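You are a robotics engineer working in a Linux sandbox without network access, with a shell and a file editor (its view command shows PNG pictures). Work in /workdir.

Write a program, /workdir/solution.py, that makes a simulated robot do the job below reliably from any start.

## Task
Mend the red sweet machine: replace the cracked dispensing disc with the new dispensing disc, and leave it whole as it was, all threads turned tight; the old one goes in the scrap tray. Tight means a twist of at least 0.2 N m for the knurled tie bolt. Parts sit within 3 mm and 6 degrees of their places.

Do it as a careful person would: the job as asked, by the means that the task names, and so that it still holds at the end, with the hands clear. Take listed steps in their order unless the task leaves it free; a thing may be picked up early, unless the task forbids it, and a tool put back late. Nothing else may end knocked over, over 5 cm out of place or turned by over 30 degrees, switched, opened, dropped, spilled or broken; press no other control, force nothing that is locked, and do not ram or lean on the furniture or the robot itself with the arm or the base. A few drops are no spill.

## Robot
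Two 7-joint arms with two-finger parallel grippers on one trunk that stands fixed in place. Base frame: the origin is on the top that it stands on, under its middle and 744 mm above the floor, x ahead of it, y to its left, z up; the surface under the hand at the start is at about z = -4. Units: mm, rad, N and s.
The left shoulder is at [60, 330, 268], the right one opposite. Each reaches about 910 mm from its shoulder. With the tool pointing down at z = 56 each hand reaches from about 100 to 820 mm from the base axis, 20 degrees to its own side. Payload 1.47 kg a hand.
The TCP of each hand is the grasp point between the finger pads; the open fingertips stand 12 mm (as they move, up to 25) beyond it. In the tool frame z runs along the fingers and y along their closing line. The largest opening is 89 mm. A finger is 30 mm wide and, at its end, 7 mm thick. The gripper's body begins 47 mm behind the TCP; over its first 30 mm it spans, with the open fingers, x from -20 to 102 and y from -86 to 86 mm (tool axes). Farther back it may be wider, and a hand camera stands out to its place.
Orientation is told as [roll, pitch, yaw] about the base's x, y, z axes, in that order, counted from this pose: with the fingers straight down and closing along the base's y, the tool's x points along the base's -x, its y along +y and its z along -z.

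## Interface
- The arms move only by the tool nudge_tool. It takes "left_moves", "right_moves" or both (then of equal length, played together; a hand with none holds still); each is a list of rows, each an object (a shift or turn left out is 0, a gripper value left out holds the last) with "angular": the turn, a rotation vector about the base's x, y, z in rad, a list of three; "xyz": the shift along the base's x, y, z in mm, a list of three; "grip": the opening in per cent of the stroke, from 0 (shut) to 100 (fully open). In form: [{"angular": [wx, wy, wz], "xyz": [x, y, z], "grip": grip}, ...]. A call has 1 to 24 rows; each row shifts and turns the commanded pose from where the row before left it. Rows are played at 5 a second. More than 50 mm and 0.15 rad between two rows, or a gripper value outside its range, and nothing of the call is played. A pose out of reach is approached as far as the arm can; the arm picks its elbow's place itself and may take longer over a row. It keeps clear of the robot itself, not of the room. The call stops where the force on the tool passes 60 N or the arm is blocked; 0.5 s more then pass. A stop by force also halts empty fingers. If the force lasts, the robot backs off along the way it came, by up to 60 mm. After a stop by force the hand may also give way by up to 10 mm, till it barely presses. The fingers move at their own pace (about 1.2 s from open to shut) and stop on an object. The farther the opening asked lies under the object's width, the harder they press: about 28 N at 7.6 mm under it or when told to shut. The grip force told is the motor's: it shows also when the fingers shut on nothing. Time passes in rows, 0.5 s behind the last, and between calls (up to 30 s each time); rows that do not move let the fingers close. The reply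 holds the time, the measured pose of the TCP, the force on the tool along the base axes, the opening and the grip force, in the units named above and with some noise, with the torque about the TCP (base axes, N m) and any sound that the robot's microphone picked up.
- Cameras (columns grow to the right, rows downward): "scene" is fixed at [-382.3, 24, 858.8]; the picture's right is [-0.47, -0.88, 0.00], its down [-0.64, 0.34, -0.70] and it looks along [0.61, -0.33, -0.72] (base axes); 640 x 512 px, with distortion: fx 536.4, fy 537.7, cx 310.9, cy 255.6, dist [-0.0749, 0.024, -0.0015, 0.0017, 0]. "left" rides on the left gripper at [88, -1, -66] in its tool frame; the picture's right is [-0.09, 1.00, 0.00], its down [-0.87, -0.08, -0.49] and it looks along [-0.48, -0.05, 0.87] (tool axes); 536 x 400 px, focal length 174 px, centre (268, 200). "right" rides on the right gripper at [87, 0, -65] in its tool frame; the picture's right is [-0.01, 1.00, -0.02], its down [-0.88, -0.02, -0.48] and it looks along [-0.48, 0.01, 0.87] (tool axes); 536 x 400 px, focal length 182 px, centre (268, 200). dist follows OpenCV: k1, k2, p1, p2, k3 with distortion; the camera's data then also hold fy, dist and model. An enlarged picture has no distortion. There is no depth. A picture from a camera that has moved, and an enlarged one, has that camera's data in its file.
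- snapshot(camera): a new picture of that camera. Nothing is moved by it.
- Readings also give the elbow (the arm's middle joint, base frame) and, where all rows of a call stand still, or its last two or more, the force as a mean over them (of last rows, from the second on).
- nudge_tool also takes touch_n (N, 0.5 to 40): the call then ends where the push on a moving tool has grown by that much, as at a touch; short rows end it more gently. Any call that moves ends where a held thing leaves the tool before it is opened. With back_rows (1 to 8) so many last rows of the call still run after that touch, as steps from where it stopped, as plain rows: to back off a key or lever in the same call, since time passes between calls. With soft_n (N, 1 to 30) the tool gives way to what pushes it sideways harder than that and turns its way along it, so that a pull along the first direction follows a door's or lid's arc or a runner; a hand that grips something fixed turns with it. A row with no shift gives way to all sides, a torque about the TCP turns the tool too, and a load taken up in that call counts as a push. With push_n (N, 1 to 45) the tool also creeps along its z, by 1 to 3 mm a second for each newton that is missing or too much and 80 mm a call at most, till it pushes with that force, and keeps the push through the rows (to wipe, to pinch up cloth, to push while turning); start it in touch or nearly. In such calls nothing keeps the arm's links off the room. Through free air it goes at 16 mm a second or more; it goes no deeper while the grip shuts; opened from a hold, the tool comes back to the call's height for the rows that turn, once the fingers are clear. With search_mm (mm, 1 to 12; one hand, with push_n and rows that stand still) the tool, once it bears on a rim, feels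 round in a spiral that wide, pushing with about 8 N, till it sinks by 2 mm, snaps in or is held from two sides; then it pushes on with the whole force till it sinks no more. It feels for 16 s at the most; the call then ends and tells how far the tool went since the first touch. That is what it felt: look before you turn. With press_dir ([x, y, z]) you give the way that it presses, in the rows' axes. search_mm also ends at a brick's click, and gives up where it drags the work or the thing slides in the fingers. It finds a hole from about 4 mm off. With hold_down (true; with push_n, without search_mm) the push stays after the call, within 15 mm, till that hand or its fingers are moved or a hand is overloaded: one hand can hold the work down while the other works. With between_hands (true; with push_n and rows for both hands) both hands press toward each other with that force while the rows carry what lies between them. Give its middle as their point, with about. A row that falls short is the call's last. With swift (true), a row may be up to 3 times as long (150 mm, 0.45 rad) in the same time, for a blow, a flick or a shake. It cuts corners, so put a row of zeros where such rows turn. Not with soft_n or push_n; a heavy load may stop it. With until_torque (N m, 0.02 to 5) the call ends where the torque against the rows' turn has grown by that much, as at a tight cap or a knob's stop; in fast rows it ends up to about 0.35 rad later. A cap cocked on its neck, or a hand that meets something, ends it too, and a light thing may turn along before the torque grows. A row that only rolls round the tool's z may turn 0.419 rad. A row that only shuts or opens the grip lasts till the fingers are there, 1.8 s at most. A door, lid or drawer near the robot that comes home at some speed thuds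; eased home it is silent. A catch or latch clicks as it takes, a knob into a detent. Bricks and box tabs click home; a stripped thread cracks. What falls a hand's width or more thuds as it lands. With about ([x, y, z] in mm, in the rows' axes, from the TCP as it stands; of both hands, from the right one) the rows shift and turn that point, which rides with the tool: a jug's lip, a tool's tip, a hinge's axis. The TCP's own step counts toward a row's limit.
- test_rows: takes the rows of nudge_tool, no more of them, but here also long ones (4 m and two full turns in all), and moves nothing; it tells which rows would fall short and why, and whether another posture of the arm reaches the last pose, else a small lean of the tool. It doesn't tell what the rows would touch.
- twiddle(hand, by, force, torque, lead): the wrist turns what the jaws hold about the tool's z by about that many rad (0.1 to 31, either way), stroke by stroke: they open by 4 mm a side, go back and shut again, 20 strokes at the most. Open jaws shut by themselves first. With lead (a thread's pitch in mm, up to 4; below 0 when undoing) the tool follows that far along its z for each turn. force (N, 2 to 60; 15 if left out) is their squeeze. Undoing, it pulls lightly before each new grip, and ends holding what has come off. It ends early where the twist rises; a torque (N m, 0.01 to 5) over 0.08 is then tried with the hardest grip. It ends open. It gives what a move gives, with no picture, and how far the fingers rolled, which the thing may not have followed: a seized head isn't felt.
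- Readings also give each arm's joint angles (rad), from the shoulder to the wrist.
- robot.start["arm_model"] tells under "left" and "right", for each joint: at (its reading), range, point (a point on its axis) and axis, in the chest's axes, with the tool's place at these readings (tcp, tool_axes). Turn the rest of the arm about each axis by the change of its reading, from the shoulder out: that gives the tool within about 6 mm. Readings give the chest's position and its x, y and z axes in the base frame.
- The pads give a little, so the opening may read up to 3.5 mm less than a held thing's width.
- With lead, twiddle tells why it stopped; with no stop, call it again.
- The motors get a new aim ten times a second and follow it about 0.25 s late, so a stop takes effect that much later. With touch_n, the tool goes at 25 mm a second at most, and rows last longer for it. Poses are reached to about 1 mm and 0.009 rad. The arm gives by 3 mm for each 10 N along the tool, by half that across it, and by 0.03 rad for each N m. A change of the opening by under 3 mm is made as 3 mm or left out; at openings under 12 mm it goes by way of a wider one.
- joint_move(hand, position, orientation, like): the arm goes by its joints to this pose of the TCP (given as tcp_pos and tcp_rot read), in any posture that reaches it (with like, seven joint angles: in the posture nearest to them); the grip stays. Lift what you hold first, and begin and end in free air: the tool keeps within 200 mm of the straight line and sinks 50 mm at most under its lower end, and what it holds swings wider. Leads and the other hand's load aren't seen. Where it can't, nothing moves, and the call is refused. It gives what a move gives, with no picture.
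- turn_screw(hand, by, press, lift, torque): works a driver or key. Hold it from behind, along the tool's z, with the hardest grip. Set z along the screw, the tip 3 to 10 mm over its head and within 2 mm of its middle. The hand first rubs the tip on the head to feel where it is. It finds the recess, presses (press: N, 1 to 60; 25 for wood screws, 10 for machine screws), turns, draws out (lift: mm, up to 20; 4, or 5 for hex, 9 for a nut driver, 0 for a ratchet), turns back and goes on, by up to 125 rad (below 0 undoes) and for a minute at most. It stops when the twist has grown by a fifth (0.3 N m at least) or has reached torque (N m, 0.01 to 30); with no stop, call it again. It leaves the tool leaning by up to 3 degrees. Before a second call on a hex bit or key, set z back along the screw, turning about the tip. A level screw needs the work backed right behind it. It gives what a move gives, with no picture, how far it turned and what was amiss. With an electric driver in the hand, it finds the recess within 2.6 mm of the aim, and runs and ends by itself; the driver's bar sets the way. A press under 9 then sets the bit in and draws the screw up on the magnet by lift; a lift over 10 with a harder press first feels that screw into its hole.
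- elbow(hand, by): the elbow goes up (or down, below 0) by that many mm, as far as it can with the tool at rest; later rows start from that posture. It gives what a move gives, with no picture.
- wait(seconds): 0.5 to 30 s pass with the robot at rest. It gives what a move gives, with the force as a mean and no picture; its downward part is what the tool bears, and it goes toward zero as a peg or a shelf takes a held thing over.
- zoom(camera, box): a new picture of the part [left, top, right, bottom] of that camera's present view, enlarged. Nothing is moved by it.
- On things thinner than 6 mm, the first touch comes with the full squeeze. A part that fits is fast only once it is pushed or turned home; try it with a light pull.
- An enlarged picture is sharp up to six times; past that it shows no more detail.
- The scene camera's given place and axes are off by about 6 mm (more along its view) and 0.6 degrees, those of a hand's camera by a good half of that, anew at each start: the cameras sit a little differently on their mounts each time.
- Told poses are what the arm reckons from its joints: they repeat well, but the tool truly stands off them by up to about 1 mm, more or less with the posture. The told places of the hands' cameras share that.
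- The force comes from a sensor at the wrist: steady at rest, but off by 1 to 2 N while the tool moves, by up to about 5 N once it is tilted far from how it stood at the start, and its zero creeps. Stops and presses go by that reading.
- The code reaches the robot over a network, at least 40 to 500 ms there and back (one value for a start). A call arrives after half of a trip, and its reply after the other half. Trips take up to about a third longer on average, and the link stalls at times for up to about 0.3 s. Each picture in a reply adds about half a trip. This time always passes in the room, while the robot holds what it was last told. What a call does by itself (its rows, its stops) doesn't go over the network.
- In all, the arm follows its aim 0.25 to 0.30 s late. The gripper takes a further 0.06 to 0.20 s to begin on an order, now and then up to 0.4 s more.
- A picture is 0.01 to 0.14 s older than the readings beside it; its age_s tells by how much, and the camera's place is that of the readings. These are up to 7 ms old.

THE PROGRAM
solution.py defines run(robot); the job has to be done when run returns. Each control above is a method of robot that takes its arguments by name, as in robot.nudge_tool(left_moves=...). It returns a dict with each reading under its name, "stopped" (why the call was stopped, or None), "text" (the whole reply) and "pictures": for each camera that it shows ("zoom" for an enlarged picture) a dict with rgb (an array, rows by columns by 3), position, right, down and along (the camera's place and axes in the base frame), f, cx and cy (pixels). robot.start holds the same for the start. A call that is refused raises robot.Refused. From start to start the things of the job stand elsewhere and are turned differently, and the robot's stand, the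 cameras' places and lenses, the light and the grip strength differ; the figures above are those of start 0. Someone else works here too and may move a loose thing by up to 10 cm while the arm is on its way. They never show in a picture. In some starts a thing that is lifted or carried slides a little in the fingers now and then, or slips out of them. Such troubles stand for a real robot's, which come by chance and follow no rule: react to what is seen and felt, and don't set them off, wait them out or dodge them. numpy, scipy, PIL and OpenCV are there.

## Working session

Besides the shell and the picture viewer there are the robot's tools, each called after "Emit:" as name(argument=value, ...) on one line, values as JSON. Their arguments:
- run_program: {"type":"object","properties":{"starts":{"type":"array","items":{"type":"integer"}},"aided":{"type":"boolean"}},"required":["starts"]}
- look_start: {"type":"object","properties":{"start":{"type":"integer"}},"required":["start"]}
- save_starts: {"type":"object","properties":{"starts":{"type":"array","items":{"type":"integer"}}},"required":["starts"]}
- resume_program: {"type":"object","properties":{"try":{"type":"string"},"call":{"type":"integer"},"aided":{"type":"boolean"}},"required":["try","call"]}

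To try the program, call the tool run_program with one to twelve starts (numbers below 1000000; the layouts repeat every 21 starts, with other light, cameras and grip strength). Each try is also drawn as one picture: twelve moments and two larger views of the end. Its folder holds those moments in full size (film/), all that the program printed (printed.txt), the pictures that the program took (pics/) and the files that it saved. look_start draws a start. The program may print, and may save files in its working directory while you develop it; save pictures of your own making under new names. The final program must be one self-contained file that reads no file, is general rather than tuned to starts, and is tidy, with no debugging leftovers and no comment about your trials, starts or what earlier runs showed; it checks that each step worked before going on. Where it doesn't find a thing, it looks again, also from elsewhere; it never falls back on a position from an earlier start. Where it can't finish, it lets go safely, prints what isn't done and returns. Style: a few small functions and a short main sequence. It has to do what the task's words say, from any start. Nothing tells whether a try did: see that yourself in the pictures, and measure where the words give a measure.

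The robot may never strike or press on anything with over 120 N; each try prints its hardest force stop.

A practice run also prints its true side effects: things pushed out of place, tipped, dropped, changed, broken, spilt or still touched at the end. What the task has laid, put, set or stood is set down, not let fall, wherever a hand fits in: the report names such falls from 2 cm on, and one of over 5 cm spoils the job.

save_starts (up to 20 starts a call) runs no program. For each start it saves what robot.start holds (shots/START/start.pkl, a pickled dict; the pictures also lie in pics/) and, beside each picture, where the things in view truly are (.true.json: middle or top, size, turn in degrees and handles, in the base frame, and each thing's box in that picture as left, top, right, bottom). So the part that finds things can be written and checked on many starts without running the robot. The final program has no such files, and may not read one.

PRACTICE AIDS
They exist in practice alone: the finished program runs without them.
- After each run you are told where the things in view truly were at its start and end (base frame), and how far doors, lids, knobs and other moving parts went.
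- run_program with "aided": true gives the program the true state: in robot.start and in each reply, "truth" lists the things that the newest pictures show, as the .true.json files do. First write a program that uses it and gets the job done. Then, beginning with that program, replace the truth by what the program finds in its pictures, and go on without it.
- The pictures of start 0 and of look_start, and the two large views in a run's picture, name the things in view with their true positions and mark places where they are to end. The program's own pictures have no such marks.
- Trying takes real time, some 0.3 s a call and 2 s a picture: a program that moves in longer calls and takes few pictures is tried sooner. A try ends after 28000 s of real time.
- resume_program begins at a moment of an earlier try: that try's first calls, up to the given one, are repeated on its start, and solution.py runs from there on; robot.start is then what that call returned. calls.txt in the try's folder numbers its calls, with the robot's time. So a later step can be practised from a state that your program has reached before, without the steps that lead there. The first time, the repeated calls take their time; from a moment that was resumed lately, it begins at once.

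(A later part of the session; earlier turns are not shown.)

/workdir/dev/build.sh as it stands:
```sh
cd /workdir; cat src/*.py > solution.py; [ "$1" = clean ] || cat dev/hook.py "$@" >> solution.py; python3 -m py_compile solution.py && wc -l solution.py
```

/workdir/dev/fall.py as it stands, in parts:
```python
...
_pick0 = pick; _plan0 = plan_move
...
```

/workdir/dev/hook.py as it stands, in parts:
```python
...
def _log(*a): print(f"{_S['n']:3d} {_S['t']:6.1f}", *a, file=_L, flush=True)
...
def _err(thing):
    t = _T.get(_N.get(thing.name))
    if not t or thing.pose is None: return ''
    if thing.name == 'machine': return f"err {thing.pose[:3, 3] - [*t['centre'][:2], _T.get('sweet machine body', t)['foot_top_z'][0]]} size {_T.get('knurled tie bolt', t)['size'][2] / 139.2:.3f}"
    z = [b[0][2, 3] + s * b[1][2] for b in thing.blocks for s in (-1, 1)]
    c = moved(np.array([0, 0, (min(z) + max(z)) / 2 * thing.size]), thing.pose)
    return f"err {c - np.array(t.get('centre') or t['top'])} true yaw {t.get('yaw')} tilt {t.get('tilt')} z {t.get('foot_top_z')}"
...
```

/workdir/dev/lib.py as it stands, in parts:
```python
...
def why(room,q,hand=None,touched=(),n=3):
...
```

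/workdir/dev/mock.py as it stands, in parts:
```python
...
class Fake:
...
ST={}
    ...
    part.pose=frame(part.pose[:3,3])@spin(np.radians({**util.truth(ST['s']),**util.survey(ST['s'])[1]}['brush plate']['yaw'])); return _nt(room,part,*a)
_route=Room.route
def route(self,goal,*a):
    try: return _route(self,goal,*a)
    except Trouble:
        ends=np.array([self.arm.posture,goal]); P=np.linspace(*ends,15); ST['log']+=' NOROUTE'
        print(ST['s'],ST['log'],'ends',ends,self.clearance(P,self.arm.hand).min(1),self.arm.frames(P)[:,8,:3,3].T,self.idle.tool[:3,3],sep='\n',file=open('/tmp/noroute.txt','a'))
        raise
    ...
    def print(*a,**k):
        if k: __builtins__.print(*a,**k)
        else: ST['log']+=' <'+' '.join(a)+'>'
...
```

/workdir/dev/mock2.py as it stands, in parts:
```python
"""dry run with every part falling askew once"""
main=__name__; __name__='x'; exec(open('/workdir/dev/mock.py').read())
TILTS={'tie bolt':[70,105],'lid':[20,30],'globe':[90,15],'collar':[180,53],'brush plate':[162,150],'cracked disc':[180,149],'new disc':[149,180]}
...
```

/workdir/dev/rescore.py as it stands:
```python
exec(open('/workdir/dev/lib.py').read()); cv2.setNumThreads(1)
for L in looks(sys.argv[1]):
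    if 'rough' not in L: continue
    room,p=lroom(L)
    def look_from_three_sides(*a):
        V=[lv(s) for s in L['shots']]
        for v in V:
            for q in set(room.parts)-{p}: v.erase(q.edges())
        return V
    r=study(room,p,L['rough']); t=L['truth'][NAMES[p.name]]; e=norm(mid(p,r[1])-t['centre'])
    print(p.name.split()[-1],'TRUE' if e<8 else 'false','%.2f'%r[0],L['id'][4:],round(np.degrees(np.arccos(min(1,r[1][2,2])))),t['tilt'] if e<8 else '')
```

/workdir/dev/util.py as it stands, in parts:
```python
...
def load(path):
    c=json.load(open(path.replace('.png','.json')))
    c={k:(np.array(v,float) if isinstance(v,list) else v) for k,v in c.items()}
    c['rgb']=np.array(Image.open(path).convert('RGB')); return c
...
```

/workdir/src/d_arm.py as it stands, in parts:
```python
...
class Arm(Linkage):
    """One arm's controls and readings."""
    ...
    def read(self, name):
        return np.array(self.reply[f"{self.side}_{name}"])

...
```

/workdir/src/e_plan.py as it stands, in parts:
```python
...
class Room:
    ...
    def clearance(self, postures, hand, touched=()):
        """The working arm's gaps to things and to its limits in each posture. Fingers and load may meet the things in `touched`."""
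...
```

```bash
cd /workdir && export OMP_NUM_THREADS=1; (timeout 500 python3 dev/mock2.py 50 > /tmp/gwA.txt 2>&1 & timeout 500 python3 dev/rescore.py '029_*' > /tmp/rs.txt 2>/dev/null; wait); tail -1 /tmp/gwA.txt; echo; sort /tmp/rs.txt | grep -v 'false 0.0' | awk '{printf "%s%s", $0, (NR%4?" | ":"\n")}'
```

```text
50  [180] NOROUTE <Mishap: the arm does not get into the posture that it needs.> NOROUTE <Mishap: the arm does not get into the posture that it needs.> NOROUTE <Mishap: the arm does not get into the posture that it needs.> NOROUTE <Mishap: the arm does not get into the posture that it needs.> L:cra0(89,49) cal L:cra17 [149] R:new0(89,49) R:new-17 [162] R:bru0(89,49) R:bru0 [180] R:col43 NOROUTE <Mishap: the arm does not get into the posture that it needs.> NOROUTE NOROUTE L:col43 NOROUTE <Mishap: the arm does not get into the posture that it needs.> L:col-17 NOROUTE <Mishap: the arm does not get into the posture that it needs.> NOROUTE L:col-17 [90] NOROUTE <Mishap: the arm does not get into the posture that it needs.> R:glo-17 NOROUTE <Mishap: the arm does not get into the posture that it needs.> NOROUTE NOROUTE !LIMIT R:glo0 [20] R:lid17 NOROUTE <Mishap: the arm does not get into the posture that it needs.> R:lid0 [70] R:tie-74 R:tie-50 knob-5.6 cpu 287

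collar TRUE 0.38 106#11 0 0 | disc TRUE 0.46 113#3 0 0 | disc TRUE 0.47 113#1 0 0 | disc TRUE 0.47 115#3 0 0
disc TRUE 0.47 115#5 0 0 | disc TRUE 0.47 120#1 0 0 | disc TRUE 0.47 120#3 0 0 | disc TRUE 0.49 115#1 0 0
disc TRUE 0.54 118#29 0 0 | disc TRUE 0.55 114#1 0 0 | disc TRUE 0.57 106#1 0 0 | disc TRUE 0.58 115#30 0 0
disc TRUE 0.58 116#19 0 0 | disc TRUE 0.58 117#1 0 0 | disc TRUE 0.60 116#1 0 0 | disc TRUE 0.60 116#3 0 0
disc TRUE 0.63 118#3 0 0 | disc TRUE 0.64 118#1 0 0 | globe TRUE 0.32 106#4 0 11 | globe TRUE 0.33 106#6 0 0
globe TRUE 0.35 106#8 0 0 | globe TRUE 0.37 120#68 89 90 | globe TRUE 0.39 120#35 90 90 | globe false 0.11 117#9 57 
globe false 0.11 120#54 66  | globe false 0.12 114#28 58  | globe false 0.14 115#43 43  | globe false 0.14 115#65 56 
globe false 0.14 117#70 88  | globe false 0.15 118#62 47  | globe false 0.16 116#56 52  | globe false 0.16 117#41 34 
globe false 0.21 113#50 56  | plate TRUE 0.43 106#14 0 1 | 
```

```bash
cd /workdir && python3 - <<'E'
import re
s=open('dev/mock.py').read()
a=s.index("        print(ST['s'],ST['log'],'ends'"); b=s.index("        raise\nRoom.route")
s=s[:a]+"""        print(ST['s'],ST['log'][-30:],a,ends[0],why(self,ends[0],n=2),'\\n   ',ends[1],why(self,ends[1],n=2),'\\n   ',self.clearance(P,self.arm.hand).min(1).round(),why(self,P[self.clearance(P,self.arm.hand).min(1).argmin()],n=1),file=open('/tmp/noroute.txt','a'))
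        v,self.views=self.views,[]; pickle.dump(dict(side=self.arm.side,goal=goal,stride=a,replies=(self.arm.reply,self.idle.reply),load=self.arm.load and (self.arm.load.name,self.arm.load.held),things={x.name:(x.pose,x.size) for x in self.things}),open(f"/tmp/nr_{ST['s']}_{len(ST['log'])}.pkl",'wb')); self.views=v
"""+s[b:]
open('dev/mock.py','w').write(s)
E
rm -f /tmp/noroute.txt /tmp/nr_*; export OMP_NUM_THREADS=1; (timeout 500 python3 dev/mock2.py 50 > /tmp/gwA.txt 2>&1 & timeout 500 python3 dev/mock.py 43 48 54 59 >/dev/null 2>&1; wait); sed 's/  */ /g' /tmp/noroute.txt | cut -c1-170 | head -60
```

```text
43 NOROUTE (9,) [ 1.09 -0.77 -0.4 2.06 -0.28 1.8 -2.41] [(-19, 'wall', 14), (37, 'own', (48, 23))] 
 [-2.66 -0.53 -0.69 1.56 -0.36 1.98 -2.74] [(26, 'robot', 43), (37, 'own', (48, 23))] 
 [ -19. -42. -60. -64. -55. -41. -63. -104. -149. -171. -166. -143. -98. -30. 26.] [(-171, 'wall', 25)]
48 NOROUTE (9,) [ 0.87 -0.02 0.07 1.42 0. 1.75 -2.19] [(28, 'wall', 15), (37, 'own', (48, 23))] 
 [-1.67 -0.67 -0.76 1.54 -0.51 2.07 -2.57] [(18, 'wall', 7), (37, 'own', (48, 23))] 
 [ 28. 1. -21. -34. -45. -123. -194. -244. -274. -281. -262. -217. -148. -63. 18.] [(-281, 'wall', 42)]
50 R:col0 R:bru-17 [180] NOROUTE (9,) [ 1.09 0.12 -0.05 2.26 0.89 0.99 -2.17] [(36, 'own', (48, 23)), (55, 'idle', 50)] 
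 [ 2.52 0.22 0. 2.32 -1.08 1.05 0.87] [(37, 'own', (48, 23)), (42, 'collar', 35)] 
 [ 36. 12. 3. 13. -12. -31. -42. -47. -50. -42. -50. -11. 12. 37. 37.] [(-50, 'robot', 24)]
50 osture that it needs.> NOROUTE (9,) [ 1.09 0.12 -0.05 2.26 0.89 0.99 -2.17] [(36, 'own', (48, 23)), (55, 'idle', 50)] 
 [-2.18 1.03 -1.35 2.77 0.7 0.19 -0.61] [(2, 'leaflet', 24), (37, 'robot', 28)] 
 [ 36. 36. 34. -5. -38. -62. -78. -86. -84. -76. -95. -89. -77. -62. 2.] [(-95, 'leaflet', 46)]
50 osture that it needs.> NOROUTE (9,) [ 1.09 0.12 -0.05 2.26 0.89 0.99 -2.17] [(36, 'own', (48, 23)), (55, 'idle', 50)] 
 [ 2.62 0.22 -0.1 2.33 -1.06 1.03 0.86] [(34, 'collar', 35), (37, 'own', (48, 23))] 
 [ 36. 12. 3. 4. -22. -32. -41. -47. -50. -43. -50. -10. 18. 37. 34.] [(-50, 'robot', 24)]
50 osture that it needs.> NOROUTE (9,) [ 0.02 -0.69 -0.66 1.97 -0.41 1.73 -2.69] [(37, 'own', (48, 23)), (50, 'limit', 7)] 
 [-2.03 -1.37 -1.69 1.64 -0.72 2.04 -0.66] [(25, 'leaflet', 25), (35, 'idle', 19)] 
 [ 37. 37. 37. 37. 37. 37. 30. -19. -49. -56. -40. -62. -33. 1. 20.] [(-62, 'robot', 18)]
54 NOROUTE (9,) [ 0.59 -0.01 0.18 1.52 0. 1.62 -2.37] [(25, 'wall', 15), (37, 'own', (48, 23))] 
 [-1.9 -0.56 -0.71 1.55 -0.39 2. -2.7 ] [(13, 'wall', 7), (37, 'own', (48, 23))] 
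 [ 25. 4. -9. -44. -130. -202. -254. -289. -297. -283. -242. -178. -95. -1. 13.] [(-297, 'wall', 43)]
50 ) R:bru0 [180] R:col43 NOROUTE (9,) [ 2.21 -0.03 0.18 2.48 1.72 0.22 1.19] [(1, 'robot', 25), (37, 'own', (48, 23))] 
 [-0.31 0.66 1.01 2.1 0.8 1.05 -2.26] [(36, 'own', (48, 23)), (73, 'bolt stand', 73)] 
 [ 1. -37. -74. -39. -50. -26. 9. -8. -5. -5. -9. 20. 36. 36. 36.] [(-74, 'robot', 25)]
50 osture that it needs.> NOROUTE (9,) [ 2.21 -0.03 0.18 2.48 1.72 0.22 1.19] [(1, 'robot', 25), (37, 'own', (48, 23))] 
 [ 0.54 0.4 0.04 2.06 1.19 1.43 -2.47] [(37, 'own', (48, 23)), (73, 'bolt stand', 73)] 
 [ 1. -40. -70. -52. -45. -15. -29. -38. -53. -65. -41. 11. 36. 37. 37.] [(-70, 'robot', 25)]
50 hat it needs.> NOROUTE NOROUTE (9,) [ 2.21 -0.03 0.18 2.48 1.72 0.22 1.19] [(1, 'robot', 25), (37, 'own', (48, 23))] 
 [ 1.34 0.59 -0.89 2.04 1.46 1.8 -2.54] [(37, 'own', (48, 23)), (73, 'bolt stand', 73)] 
 [ 1. -42. -68. -54. -48. -13. -3. -18. -40. -58. -30. 19. 37. 37. 37.] [(-68, 'robot', 25)]
50 OROUTE NOROUTE L:col43 NOROUTE (9,) [ 2.49 -0.49 0.56 2.98 -1.76 1.03 -1.95] [(12, 'limit', 4), (36, 'own', (20, 9))] 
 [-0.16 0.42 0.95 2. -0.13 1.63 -2.79] [(28, 'limit', 7), (37, 'own', (48, 23))] 
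 [ 12. 26. 6. -14. -32. -59. -65. -54. -24. 30. 20. 20. 31. 37. 28.] [(-65, 'robot', 47)]
50 at it needs.> L:col-17 NOROUTE (9,) [ 2.47 -0.26 0.02 2.51 -0.04 1.19 -0.13] [(35, 'robot', 52), (37, 'own', (48, 23))] 
 [ 1.37 0.46 -0.15 1.39 0.32 1.47 0.92] [(32, 'idle', 46), (37, 'own', (48, 23))] 
 [ 35. 17. -6. -40. -68. -39. -33. -16. 3. -26. -45. -27. -22. -7. 17.] [(-68, 'robot', 23)]
50 osture that it needs.> NOROUTE (9,) [ 2.47 -0.26 0.02 2.51 -0.04 1.19 -0.13] [(35, 'robot', 52), (37, 'own', (48, 23))] 
 [ 1.01 -0.05 -0.04 2.3 0.14 1.17 0.4 ] [(37, 'own', (48, 23)), (50, 'bolt stand', 52)] 
 [ 35. 4. -20. -35. -36. -59. -52. -51. -32. -10. 22. 37. 37. 37. 37.] [(-59, 'robot', 47)]
50 NOROUTE L:col-17 [90] NOROUTE (9,) [ 2.53 -0.64 0.62 1.98 0.36 1.7 2.74] [(37, 'own', (48, 23)), (38, 'limit', 7)] 
 [-2.63 0.98 0.07 1.53 -1.07 1.97 -2.79] [(27, 'leaflet', 50), (29, 'limit', 7)] 
 [ 37. 37. 34. -59. 37. 37. 37. 37. 37. 37. 37. 37. -6. -13. 27.] [(-59, 'robot', 48)]
50 at it needs.> R:glo-17 NOROUTE (9,) [ 2.89 0.83 -0.92 1.78 1.47 2.4 2.1 ] [(5, 'leaflet', 51), (10, 'limit', 1)] 
 [ 1.17 -0.35 -0.07 2.53 0.26 0.75 2.25] [(36, 'own', (48, 23)), (49, 'bolt stand', 55)] 
 [ 5. 11. -12. -51. -48. -9. -33. -27. -38. -30. -31. -23. 15. 37. 36.] [(-51, 'robot', 20)]
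50 osture that it needs.> NOROUTE (9,) [ 2.91 0.75 -0.95 1.79 1.47 2.42 2.18] [(5, 'limit', 1), (30, 'leaflet', 52)] 
 [0.16 0. 0.74 2.08 0.18 1.31 0.57] [(37, 'own', (48, 23)), (49, 'bolt stand', 52)] 
 [ 5. 0. -29. -59. -13. -31. -30. -14. -26. -38. -31. -4. 37. 37. 37.] [(-59, 'robot', 19)]
50 hat it needs.> NOROUTE NOROUTE (9,) [ 2.91 0.75 -0.95 1.79 1.47 2.42 2.18] [(5, 'limit', 1), (30, 'leaflet', 52)] 
 [ 2.1 -0.52 -1.06 2.37 -0.17 1.04 1.71] [(37, 'own', (48, 23)), (48, 'bolt stand', 54)] 
 [ 5. 14. -29. -58. -30. -37. -31. -31. -30. -36. -25. 8. 37. 37. 37.] [(-58, 'robot', 21)]
50 IT R:glo0 [20] R:lid17 NOROUTE (9,) [ 2.38 -0.44 0. 2.63 0.15 0.92 0.52] [(37, 'own', (48, 23)), (50, 'leaflet', 60)] 
 [ 0.92 -0.18 0.21 2.54 -0.16 0.51 0.52] [(37, 'own', (48, 23)), (52, 'bolt stand', 56)] 
 [ 37. 25. -2. -27. -47. -67. -49. -33. -30. -17. 19. 37. 37. 37. 37.] [(-67, 'robot', 27)]
```

```bash
cd /workdir && cat > dev/limit.py <<'E'
_call = Arm.call
def _limited(a, *b, **k):
    if _S['n'] > 750: raise RuntimeError('budget')
    return _call(a, *b, **k)
Arm.call = _limited
_D = []; _plan0 = plan_move; _pick0 = pick
def plan_move(*a):
    r = _plan0(*a)
    if not r: _log('NOPLAN', a[1].name)
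    return r
def pick(room, part, grasp):
    if part.askew: _log('PICK askew', part.name, 'upturned' * part.upturned, np.degrees(np.arccos(-(part.pose @ grasp)[2, 2])), _err(part))
    return _pick0(room, part, grasp)
E
sed -n '/^_three = /,/^    return r$/p' dev/fall.py >> dev/limit.py; tail -14 dev/limit.py | cut -c1-100; bash dev/build.sh dev/limit.py
```

```text
def pick(room, part, grasp):
    if part.askew: _log('PICK askew', part.name, 'upturned' * part.upturned, np.degrees(np.arccos(-(
    return _pick0(room, part, grasp)
_three = look_from_three_sides
def look_from_three_sides(room, p, pose, distance, margin):
    V = _three(room, p, pose, distance, margin)
    _D.append(dict(name=p.name, call=_S['n'], pose=pose, distance=distance, truth=dict(_T), things={
                   shots=[dict(rgb=cv2.imencode('.png', v.rgb)[1], f=v.f, centre=v.centre, pose=v.po
    return V
_study = study
def study(room, part, rough):
    wide = _S['score']; r = _study(room, part, rough); keep = part.pose; part.pose = r[1]; _D[-1]['r
    _log('study', part.name, f'wide {wide:.2f} close {r[0]:.2f} tilt {np.degrees(np.arccos(np.clip(r
    return r
1428 solution.py
```

Emit:
run_program(starts=[126,127,128,129,130,131,132,133,134,135,136,137])

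```text
start 126: the program ran to its end; ended at 781 s after 324 calls; force stops 0; side effects: none; picture: runs/030_start126/film.png
truly, at the start (base frame, mm): sweet machine body middle [177.0, -164.0, 50.0], turned -53.0 degrees; new dispensing disc middle [90.0, -470.0, 9.0], turned 84.0 degrees; brush plate middle [184.0, -159.0, 99.0], turned -53.0 degrees; globe collar middle [184.0, -159.0, 91.0], turned -53.0 degrees; sweet machine globe middle [184.0, -159.0, 137.0], turned -53.0 degrees; sweet machine lid middle [184.0, -159.0, 188.0], turned -53.0 degrees; knurled tie bolt middle [184.0, -159.0, 156.0], turned -53.0 degrees; cracked dispensing disc middle [184.0, -159.0, 88.0], turned -53.0 degrees; gum scrap top [273.0, -561.0, 0.0], turned -74.0 degrees; leaflet middle [461.0, -29.0, 139.0], turned -70.0 degrees; scrap tray middle [273.0, -561.0, 11.0], turned -74.0 degrees
truly, at the end (base frame, mm): sweet machine body middle [177.0, -164.0, 50.0], turned -53.0 degrees; new dispensing disc middle [184.0, -158.0, 88.0], turned -173.0 degrees; brush plate middle [183.0, -158.0, 100.0], turned -54.0 degrees; globe collar middle [183.0, -159.0, 91.0], turned -52.0 degrees; sweet machine globe middle [183.0, -159.0, 137.0], turned -56.0 degrees; sweet machine lid middle [183.0, -159.0, 188.0], turned -61.0 degrees; knurled tie bolt middle [184.0, -159.0, 156.0], turned -147.0 degrees; cracked dispensing disc middle [273.0, -561.0, 14.0], turned -154.0 degrees; gum scrap top [273.0, -561.0, 0.0], turned -74.0 degrees; leaflet middle [461.0, -29.0, 139.0], turned -70.0 degrees
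calls 324 t 780.8 cpu 82

start 127: the program ran to its end; ended at 638 s after 327 calls; force stops 0; side effects: none; picture: runs/030_start127/film.png
truly, at the start (base frame, mm): sweet machine body middle [440.0, -162.0, 54.0], turned 131.0 degrees; new dispensing disc middle [291.0, -65.0, 9.0], turned -139.0 degrees; brush plate middle [434.0, -168.0, 108.0], turned 131.0 degrees; globe collar middle [434.0, -168.0, 99.0], turned 131.0 degrees; sweet machine globe middle [434.0, -168.0, 150.0], turned 131.0 degrees; sweet machine lid middle [434.0, -168.0, 206.0], turned 131.0 degrees; knurled tie bolt middle [434.0, -168.0, 170.0], turned 131.0 degrees; cracked dispensing disc middle [434.0, -168.0, 96.0], turned 131.0 degrees; gum scrap top [139.0, 87.0, -2.0], turned 140.0 degrees
truly, at the end (base frame, mm): sweet machine body middle [440.0, -162.0, 54.0], turned 131.0 degrees; new dispensing disc middle [433.0, -168.0, 96.0], turned 131.0 degrees; brush plate middle [433.0, -168.0, 108.0], turned 132.0 degrees; globe collar middle [433.0, -168.0, 99.0], turned 132.0 degrees; sweet machine globe middle [434.0, -167.0, 150.0], turned 131.0 degrees; sweet machine lid middle [433.0, -168.0, 206.0], turned 132.0 degrees; knurled tie bolt middle [433.0, -168.0, 170.0], turned -85.0 degrees; cracked dispensing disc middle [139.0, 90.0, 13.0], turned -159.0 degrees; gum scrap top [139.0, 87.0, -2.0], turned 140.0 degrees; label feeder middle [-379.0, 552.0, 29.0], turned 132.0 degrees
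calls 327 t 637.5 cpu 81

start 128: the program ran to its end; ended at 682 s after 340 calls; force stops 0; side effects: none; picture: runs/030_start128/film.png
truly, at the start (base frame, mm): sweet machine body middle [420.0, -193.0, 55.0], turned 167.0 degrees; new dispensing disc middle [349.0, 72.0, 11.0], turned -166.0 degrees; brush plate middle [418.0, -202.0, 109.0], turned 167.0 degrees; globe collar middle [418.0, -202.0, 100.0], turned 167.0 degrees; sweet machine globe middle [418.0, -202.0, 151.0], turned 167.0 degrees; sweet machine lid middle [418.0, -202.0, 206.0], turned 167.0 degrees; knurled tie bolt middle [418.0, -202.0, 171.0], turned 167.0 degrees; cracked dispensing disc middle [418.0, -202.0, 97.0], turned 167.0 degrees; gum scrap top [95.0, 154.0, 1.0], turned 113.0 degrees
truly, at the end (base frame, mm): sweet machine body middle [417.0, -194.0, 55.0], turned 168.0 degrees; new dispensing disc middle [415.0, -202.0, 97.0], turned 168.0 degrees; brush plate middle [415.0, -203.0, 109.0], turned 168.0 degrees; globe collar middle [416.0, -202.0, 100.0], turned 168.0 degrees; sweet machine globe middle [416.0, -202.0, 151.0], turned 167.0 degrees; sweet machine lid middle [416.0, -203.0, 206.0], turned 169.0 degrees; knurled tie bolt middle [415.0, -202.0, 171.0], turned -71.0 degrees; cracked dispensing disc middle [96.0, 153.0, 16.0], turned -107.0 degrees; gum scrap top [95.0, 154.0, 1.0], turned 113.0 degrees; leaflet middle [313.0, -521.0, 124.0], turned 129.0 degrees
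Mishap: the fingers did not close on the new disc.
calls 338 t 682.1 cpu 97

start 129: the program ran to its end; ended at 853 s after 414 calls; force stops 0; side effects: none; picture: runs/030_start129/film.png
truly, at the start (base frame, mm): sweet machine body middle [179.0, 169.0, 53.0], turned -137.0 degrees; new dispensing disc middle [27.0, 115.0, 10.0], turned 85.0 degrees; brush plate middle [185.0, 163.0, 105.0], turned -137.0 degrees; globe collar middle [185.0, 163.0, 96.0], turned -137.0 degrees; sweet machine globe middle [185.0, 163.0, 146.0], turned -137.0 degrees; sweet machine lid middle [185.0, 163.0, 200.0], turned -137.0 degrees; knurled tie bolt middle [185.0, 163.0, 165.0], turned -137.0 degrees; cracked dispensing disc middle [185.0, 163.0, 94.0], turned -137.0 degrees; gum scrap top [256.0, -139.0, 0.0], turned -76.0 degrees; leaflet middle [515.0, 525.0, 133.0], turned -89.0 degrees
truly, at the end (base frame, mm): sweet machine body middle [176.0, 165.0, 53.0], turned -109.0 degrees; new dispensing disc middle [184.0, 162.0, 94.0], turned -109.0 degrees; brush plate middle [184.0, 162.0, 105.0], turned -109.0 degrees; globe collar middle [184.0, 163.0, 96.0], turned -109.0 degrees; sweet machine globe middle [185.0, 162.0, 146.0], turned -112.0 degrees; sweet machine lid middle [185.0, 162.0, 200.0], turned -118.0 degrees; knurled tie bolt middle [184.0, 162.0, 165.0], turned -163.0 degrees; cracked dispensing disc middle [255.0, -140.0, 14.0], turned -136.0 degrees; gum scrap top [256.0, -140.0, 0.0], turned -76.0 degrees
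Mishap: the brush plate slipped out of the fingers.
Mishap: the lid slipped out of the fingers.
Mishap: the tie bolt slipped out of the fingers.
calls 414 t 853.0 cpu 120

start 130: the program ran to its end; ended at 699 s after 329 calls; force stops 0; side effects: none; picture: runs/030_start130/film.png
truly, at the start (base frame, mm): sweet machine body middle [142.0, 101.0, 50.0], turned -77.0 degrees; new dispensing disc middle [152.0, -156.0, 9.0], turned -51.0 degrees; brush plate middle [150.0, 103.0, 100.0], turned -77.0 degrees; globe collar middle [150.0, 103.0, 91.0], turned -77.0 degrees; sweet machine globe middle [150.0, 103.0, 139.0], turned -77.0 degrees; sweet machine lid middle [150.0, 103.0, 190.0], turned -77.0 degrees; knurled tie bolt middle [150.0, 103.0, 157.0], turned -77.0 degrees; cracked dispensing disc middle [150.0, 103.0, 89.0], turned -77.0 degrees; gum scrap top [302.0, -361.0, -1.0], turned -72.0 degrees; leaflet middle [463.0, 207.0, 139.0], turned -67.0 degrees
truly, at the end (base frame, mm): sweet machine body middle [144.0, 99.0, 50.0], turned -76.0 degrees; new dispensing disc middle [151.0, 102.0, 89.0], turned 164.0 degrees; brush plate middle [152.0, 102.0, 100.0], turned -76.0 degrees; globe collar middle [153.0, 102.0, 91.0], turned -76.0 degrees; sweet machine globe middle [152.0, 102.0, 139.0], turned -74.0 degrees; sweet machine lid middle [152.0, 101.0, 190.0], turned -74.0 degrees; knurled tie bolt middle [152.0, 101.0, 157.0], turned -152.0 degrees; cracked dispensing disc middle [302.0, -362.0, 12.0], turned 29.0 degrees; gum scrap top [302.0, -361.0, -1.0], turned -72.0 degrees; leaflet middle [463.0, 207.0, 139.0], turned -67.0 degrees
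Mishap: the fingers did not close on the brush plate.
calls 329 t 699.1 cpu 92

start 131: the program ran to its end; ended at 691 s after 326 calls; force stops 0; side effects: none; picture: runs/030_start131/film.png
truly, at the start (base frame, mm): sweet machine body middle [155.0, 160.0, 49.0], turned -71.0 degrees; new dispensing disc middle [-36.0, 143.0, 9.0], turned -111.0 degrees; brush plate middle [162.0, 162.0, 98.0], turned -71.0 degrees; globe collar middle [162.0, 162.0, 90.0], turned -71.0 degrees; sweet machine globe middle [162.0, 162.0, 136.0], turned -71.0 degrees; sweet machine lid middle [162.0, 162.0, 187.0], turned -71.0 degrees; knurled tie bolt middle [162.0, 162.0, 154.0], turned -71.0 degrees; cracked dispensing disc middle [162.0, 162.0, 87.0], turned -71.0 degrees; leaflet middle [468.0, 421.0, 130.0], turned -93.0 degrees
truly, at the end (base frame, mm): sweet machine body middle [153.0, 160.0, 49.0], turned -68.0 degrees; globe collar middle [161.0, 163.0, 90.0], turned -68.0 degrees; sweet machine globe middle [160.0, 162.0, 136.0], turned -69.0 degrees; sweet machine lid middle [160.0, 163.0, 187.0], turned -70.0 degrees; knurled tie bolt middle [161.0, 163.0, 154.0], turned 55.0 degrees; cracked dispensing disc middle [177.0, -129.0, 12.0], turned -72.0 degrees; gum scrap top [176.0, -129.0, -1.0], turned -72.0 degrees; scrap tray middle [176.0, -129.0, 10.0], turned -72.0 degrees
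Mishap: the arm does not get into the posture that it needs.
calls 326 t 690.4 cpu 96

start 132: the program ran to its end; ended at 797 s after 344 calls; force stops 0; side effects: none; picture: runs/030_start132/film.png
truly, at the start (base frame, mm): sweet machine body middle [588.0, 271.0, 45.0], turned 152.0 degrees; new dispensing disc middle [378.0, 247.0, 4.0], turned -49.0 degrees; brush plate middle [584.0, 263.0, 96.0], turned 152.0 degrees; globe collar middle [584.0, 263.0, 87.0], turned 152.0 degrees; sweet machine globe middle [584.0, 263.0, 135.0], turned 152.0 degrees; sweet machine lid middle [584.0, 263.0, 187.0], turned 152.0 degrees; knurled tie bolt middle [584.0, 263.0, 153.0], turned 152.0 degrees; cracked dispensing disc middle [584.0, 263.0, 84.0], turned 152.0 degrees; gum scrap top [186.0, 91.0, -6.0], turned -167.0 degrees; scrap tray middle [186.0, 91.0, 4.0], turned -167.0 degrees; bolt stand middle [186.0, 296.0, 23.0], turned 65.0 degrees
truly, at the end (base frame, mm): sweet machine body middle [586.0, 268.0, 45.0], turned 158.0 degrees; new dispensing disc middle [583.0, 261.0, 84.0], turned -82.0 degrees; brush plate middle [584.0, 260.0, 96.0], turned 158.0 degrees; globe collar middle [584.0, 261.0, 87.0], turned 158.0 degrees; sweet machine globe middle [584.0, 261.0, 135.0], turned 156.0 degrees; sweet machine lid middle [583.0, 261.0, 187.0], turned 157.0 degrees; knurled tie bolt middle [583.0, 261.0, 153.0], turned -106.0 degrees; cracked dispensing disc middle [188.0, 91.0, 8.0], turned 113.0 degrees; gum scrap top [186.0, 91.0, -6.0], turned -167.0 degrees; leaflet middle [702.0, -85.0, 130.0], turned 173.0 degrees
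calls 344 t 796.4 cpu 78

start 133: the program ran to its end; ended at 644 s after 329 calls; force stops 0; side effects: none; picture: runs/030_start133/film.png
truly, at the start (base frame, mm): sweet machine body middle [210.0, 186.0, 56.0], turned -114.0 degrees; brush plate middle [217.0, 182.0, 109.0], turned -114.0 degrees; globe collar middle [217.0, 182.0, 100.0], turned -114.0 degrees; sweet machine globe middle [217.0, 182.0, 150.0], turned -114.0 degrees; sweet machine lid middle [217.0, 182.0, 204.0], turned -114.0 degrees; knurled tie bolt middle [217.0, 182.0, 169.0], turned -114.0 degrees; cracked dispensing disc middle [217.0, 182.0, 97.0], turned -114.0 degrees; gum scrap top [217.0, -116.0, 3.0], turned -112.0 degrees; leaflet middle [498.0, 432.0, 142.0], turned -106.0 degrees
truly, at the end (base frame, mm): sweet machine body middle [210.0, 188.0, 56.0], turned -110.0 degrees; new dispensing disc middle [218.0, 185.0, 97.0], turned -111.0 degrees; brush plate middle [218.0, 184.0, 109.0], turned -109.0 degrees; globe collar middle [218.0, 185.0, 100.0], turned -112.0 degrees; sweet machine globe middle [218.0, 184.0, 150.0], turned -110.0 degrees; sweet machine lid middle [218.0, 184.0, 204.0], turned -108.0 degrees; knurled tie bolt middle [218.0, 185.0, 169.0], turned -83.0 degrees; cracked dispensing disc middle [219.0, -116.0, 18.0], turned -152.0 degrees; gum scrap top [218.0, -118.0, 3.0], turned -112.0 degrees
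calls 329 t 643.9 cpu 80

start 134: the program ran to its end; ended at 685 s after 336 calls; force stops 0; side effects: none; picture: runs/030_start134/film.png
truly, at the start (base frame, mm): sweet machine body middle [193.0, -176.0, 51.0], turned 72.0 degrees; new dispensing disc middle [205.0, 8.0, 7.0], turned 57.0 degrees; brush plate middle [185.0, -173.0, 105.0], turned 72.0 degrees; globe collar middle [185.0, -173.0, 95.0], turned 72.0 degrees; sweet machine globe middle [185.0, -173.0, 146.0], turned 72.0 degrees; sweet machine lid middle [185.0, -173.0, 202.0], turned 72.0 degrees; knurled tie bolt middle [185.0, -173.0, 166.0], turned 72.0 degrees; cracked dispensing disc middle [185.0, -173.0, 93.0], turned 72.0 degrees; gum scrap top [87.0, 161.0, -3.0], turned 96.0 degrees; bolt stand middle [274.0, 219.0, 23.0], turned 108.0 degrees
truly, at the end (base frame, mm): sweet machine body middle [191.0, -175.0, 51.0], turned 70.0 degrees; new dispensing disc middle [183.0, -172.0, 93.0], turned 69.0 degrees; brush plate middle [184.0, -172.0, 105.0], turned 70.0 degrees; globe collar middle [184.0, -171.0, 95.0], turned 70.0 degrees; sweet machine globe middle [184.0, -171.0, 146.0], turned 71.0 degrees; sweet machine lid middle [183.0, -172.0, 202.0], turned 70.0 degrees; knurled tie bolt middle [183.0, -172.0, 166.0], turned -17.0 degrees; cracked dispensing disc middle [87.0, 163.0, 12.0], turned -23.0 degrees; gum scrap top [87.0, 162.0, -3.0], turned 96.0 degrees
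calls 331 t 685.0 cpu 102

start 135: the program ran to its end; ended at 686 s after 323 calls; force stops 0; side effects: none; picture: runs/030_start135/film.png
truly, at the start (base frame, mm): sweet machine body middle [472.0, 49.0, 52.0], turned 31.0 degrees; new dispensing disc middle [527.0, 387.0, 9.0], turned 62.0 degrees; brush plate middle [468.0, 57.0, 106.0], turned 31.0 degrees; globe collar middle [468.0, 57.0, 96.0], turned 31.0 degrees; sweet machine globe middle [468.0, 57.0, 147.0], turned 31.0 degrees; sweet machine lid middle [468.0, 57.0, 202.0], turned 31.0 degrees; knurled tie bolt middle [468.0, 57.0, 166.0], turned 31.0 degrees; cracked dispensing disc middle [468.0, 57.0, 94.0], turned 31.0 degrees; gum scrap top [391.0, 531.0, -2.0], turned 101.0 degrees; leaflet middle [218.0, 23.0, 136.0], turned 78.0 degrees
truly, at the end (base frame, mm): sweet machine body middle [472.0, 50.0, 52.0], turned 31.0 degrees; new dispensing disc middle [468.0, 57.0, 94.0], turned 151.0 degrees; brush plate middle [467.0, 58.0, 106.0], turned 32.0 degrees; globe collar middle [468.0, 57.0, 96.0], turned 35.0 degrees; sweet machine globe middle [467.0, 58.0, 147.0], turned 32.0 degrees; sweet machine lid middle [468.0, 58.0, 202.0], turned 30.0 degrees; knurled tie bolt middle [467.0, 57.0, 166.0], turned -51.0 degrees; cracked dispensing disc middle [393.0, 530.0, 12.0], turned 121.0 degrees; gum scrap top [391.0, 531.0, -2.0], turned 101.0 degrees; leaflet middle [218.0, 23.0, 136.0], turned 78.0 degrees
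calls 323 t 685.7 cpu 89

start 136: the program ran to its end; ended at 678 s after 328 calls; force stops 0; side effects: none; picture: runs/030_start136/film.png
truly, at the start (base frame, mm): sweet machine body middle [311.0, -73.0, 48.0], turned 44.0 degrees; new dispensing disc middle [308.0, 145.0, 5.0], turned -172.0 degrees; brush plate middle [305.0, -67.0, 100.0], turned 44.0 degrees; globe collar middle [305.0, -67.0, 91.0], turned 44.0 degrees; sweet machine globe middle [305.0, -67.0, 140.0], turned 44.0 degrees; sweet machine lid middle [305.0, -67.0, 194.0], turned 44.0 degrees; knurled tie bolt middle [305.0, -67.0, 159.0], turned 44.0 degrees; cracked dispensing disc middle [305.0, -67.0, 88.0], turned 44.0 degrees; gum scrap top [116.0, 107.0, -5.0], turned 120.0 degrees
truly, at the end (base frame, mm): sweet machine body middle [310.0, -73.0, 48.0], turned 45.0 degrees; new dispensing disc middle [304.0, -67.0, 88.0], turned 165.0 degrees; brush plate middle [304.0, -68.0, 100.0], turned 44.0 degrees; globe collar middle [305.0, -67.0, 91.0], turned 44.0 degrees; sweet machine globe middle [305.0, -68.0, 140.0], turned 42.0 degrees; sweet machine lid middle [304.0, -67.0, 194.0], turned 45.0 degrees; knurled tie bolt middle [304.0, -67.0, 159.0], turned 26.0 degrees; cracked dispensing disc middle [119.0, 108.0, 9.0], turned 56.0 degrees; gum scrap top [116.0, 107.0, -5.0], turned 120.0 degrees; scrap tray middle [116.0, 107.0, 5.0], turned 120.0 degrees; bolt stand middle [219.0, 213.0, 20.0], turned 129.0 degrees
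calls 328 t 678.2 cpu 91

start 137: the program ran to its end; ended at 670 s after 316 calls; force stops 0; side effects: none; picture: runs/030_start137/film.png
truly, at the start (base frame, mm): sweet machine body middle [201.0, 67.0, 55.0], turned -29.0 degrees; new dispensing disc middle [-13.0, 197.0, 12.0], turned 134.0 degrees; brush plate middle [205.0, 74.0, 109.0], turned -29.0 degrees; globe collar middle [205.0, 74.0, 99.0], turned -29.0 degrees; sweet machine globe middle [205.0, 74.0, 150.0], turned -29.0 degrees; sweet machine lid middle [205.0, 74.0, 205.0], turned -29.0 degrees; knurled tie bolt middle [205.0, 74.0, 169.0], turned -29.0 degrees; cracked dispensing disc middle [205.0, 74.0, 97.0], turned -29.0 degrees; gum scrap top [224.0, -208.0, 1.0], turned -103.0 degrees; leaflet middle [469.0, 357.0, 136.0], turned -77.0 degrees; scrap tray middle [224.0, -208.0, 13.0], turned -103.0 degrees
truly, at the end (base frame, mm): sweet machine body middle [200.0, 71.0, 55.0], turned -27.0 degrees; new dispensing disc middle [205.0, 79.0, 97.0], turned -148.0 degrees; brush plate middle [204.0, 79.0, 109.0], turned -28.0 degrees; globe collar middle [204.0, 79.0, 99.0], turned -27.0 degrees; sweet machine globe middle [204.0, 79.0, 150.0], turned -25.0 degrees; sweet machine lid middle [203.0, 79.0, 205.0], turned -25.0 degrees; knurled tie bolt middle [204.0, 79.0, 169.0], turned -168.0 degrees; cracked dispensing disc middle [223.0, -207.0, 16.0], turned -43.0 degrees; gum scrap top [224.0, -208.0, 1.0], turned -103.0 degrees
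calls 316 t 670.3 cpu 83
```

```bash
cd /workdir && cat dev/sq.sh; source dev/sq.sh; grep -h "measure brush plate\|measure cracked\|measure new" runs/030_start129/log.txt | cut -c1-110 | sed 's/  */ /g' | head -14; sed -n '/===== tighten/,$p' runs/030_start129/log.txt | grep -v "nudge . 1r \[0. 0. 0.\]" | sed 's/  */ /g' | grep "until\|measure\|PRINT" | cut -c1-175; echo; sed -n '/===== tighten/,$p' runs/030_start126/log.txt | sed 's/  */ /g' | grep "until" | cut -c1-175 | tail -3
```

```text
sq () 
{ 
    sed "s/size [0-9.]*//; s/cpu.*//; s/stopped in row/ST/; s/(.*hand): the force on the tool changed by as much.*//; s/  */ /g; s/{'touch_n'/{t/"
}
 33 87.2 measure new disc True score 0.61 [ 26.69 115.58 -5.29] yaw -35.3 size 1.003 moved [-5.23 1.18 -1.
138 292.9 measure brush plate True score 0.49 [185.17 161.54 92.46] yaw -109.6 size 1.003 moved [ 0.37 -1.68
153 321.6 measure brush plate True score 0.53 [184.76 162.15 94.83] yaw -109.3 size 1.003 moved [-0.41 0.61
164 341.3 measure brush plate True score 0.63 [226.78 546.14 -4.04] yaw 12.8 size 1.003 moved [ 0.39 0.53 -
166 344.7 measure cracked disc True score 0.64 [184.61 162.52 78.37] yaw 12.0 size 1.003 moved [-0.29 0.38 
170 353.7 measure cracked disc True score 0.64 [184.97 162.79 78.98] yaw 12.0 size 1.003 moved [0.35 0.27 0.
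181 373.8 measure cracked disc True score 0.69 [ 255.05 -139.55 -0.76] yaw -16.0 size 1.003 moved [ 0.48 -0
186 382.1 measure new disc True score 0.64 [ 27.52 115.61 -5.07] yaw -35.3 size 1.003 moved [0.84 0.04 0.22]
212 419.8 measure new disc True score 0.60 [183.45 162.57 79.04] yaw 132.0 size 1.003 moved [-1.42 0.01 -0.
214 423.4 measure brush plate True score 0.63 [226.77 545.91 -4.16] yaw 12.8 size 1.003 moved [-0.01 -0.22 -
234 465.7 measure brush plate True score 0.60 [225.89 538.92 -4.47] yaw 14.4 size 1.003 moved [ 0.13 -0.23 -
236 468.1 measure brush plate True score 0.60 [225.64 538.7 -4.48] yaw 14.3 size 1.003 moved [-0.26 -0.22 -
249 489.1 measure brush plate True score 0.47 [183.44 162.57 92.02] yaw -107.4 size 1.003 moved [-0.6 0.01
360 718.2 measure lid True score 0.51 [183.65 163.02 180.32] yaw -0.0 size 1.003 moved [ 0.46 -0.39 -0.38] cpu 0.3
364 725.3 . nudge l 6r [0. 0. 0.] -1.50 {'push_n': 9, 'until_torque': 0.13} > [183.1 162.9 252. ] F [-3.6 4.4 9.8] T [0.15 0.16 0.03] w 29.3 
369 735.6 . nudge l 19r [ 0. 0. -0.9] -5.60 {'until_torque': 0.13} > [184. 162.4 251.4] F [-0.5 -0.6 0.5] T [-0.03 -0.13 -0.02] w 28.8 
374 748.1 . nudge l 19r [ 0. 0. -0.9] -5.60 {'until_torque': 0.13} > [183.9 162.4 250.8] F [ 1. -0.6 -2. ] T [-0.13 0.02 -0.01] w 29.3 
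379 761.5 . nudge l 19r [ 0. 0. -0.9] -5.60 {'until_torque': 0.13} > [183.9 162.9 248.7] F [ 0.9 -0.3 1. ] T [-0.07 0.02 -0.02] w 29.3 
384 775.0 . nudge l 19r [ 0. 0. -0.9] -5.60 {'until_torque': 0.13} > [184. 162.2 247.9] F [ 1.2 -0.5 -1.4] T [-0.04 0.1 -0.02] w 29.3 
389 788.7 . nudge l 24r [ 0. 0. -0.5] -3.36 {'until_torque': 0.13} > [184. 163. 247.8] F [-0.2 4. 2.6] T [0.13 0.06 0.01] w 29.3 
390 792.6 . nudge l 16r [ 0. 0. -0.4] -2.24 {'until_torque': 0.13} > [184. 162.3 247.3] F [-1.1 -1.1 0.8] T [ 0.11 -0.2 -0.02] w 29.3 
395 806.3 . nudge l 24r [ 0. 0. -0.5] -3.36 {'until_torque': 0.13} > [183.9 162.7 246.3] F [ 1.1 -1.4 1.1] T [-0.1 0.04 -0.02] w 29.3 
396 811.0 . nudge l 16r [ 0. 0. -0.4] -2.24 {'until_torque': 0.13} > [184. 162.6 245.9] F [ 1.4 -0.1 -2. ] T [-0.13 0.07 0. ] w 29.3 
401 824.7 . nudge l 24r [ 0. 0. -0.5] -3.36 {'until_torque': 0.13} > [183.9 162.6 247. ] F [3.6 4. 1.1] T [-0.08 0.01 0.02] w 28.8 
402 828.6 . nudge l 16r [ 0. 0. -0.4] -2.24 {'until_torque': 0.13} > [183.9 162.3 246.5] F [3.2 2.6 1.2] T [-0.09 0.07 0.01] w 28.8 
407 839.5 . nudge l 24r [ 0. 0. -0.5] -3.36 {'until_torque': 0.13} > [183.5 162.4 246.6] F [0.7 1.9 1.3] T [ 0.01 0.11 -0.13] w 29.3 stopped in row 13 (left hand): the torque 
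412 850.0 . nudge l 24r [0. 0. 0.] -0.70 {'push_n': 9, 'until_torque': 0.34} > [184.4 162.2 247.4] F [-1. 2. 1.3] T [-0.19 -0.29 -0.27] w 28.8 stopped in row 10 (left hand): t

312 746.8 . nudge r 16r [ 0. 0. -0.4] -2.24 {'until_torque': 0.13} > [ 183.5 -158.7 234. ] F [ 1.3 0.3 -0.1] T [-0.01 0.22 -0.04] w 27.7 
317 760.5 . nudge r 24r [ 0. 0. -0.5] -3.36 {'until_torque': 0.13} > [ 183.6 -159.5 234.5] F [ 0. -0.5 0.6] T [-0.08 0. -0.14] w 27.7 stopped in row 19 (right hand): the torqu
322 777.4 . nudge r 24r [0. 0. 0.] -0.70 {'push_n': 9, 'until_torque': 0.34} > [ 185.3 -158.2 233.2] F [-0.5 -0.3 0.2] T [ 0.27 0.02 -0.01] w 27.3 stopped in row 22 (right han
```

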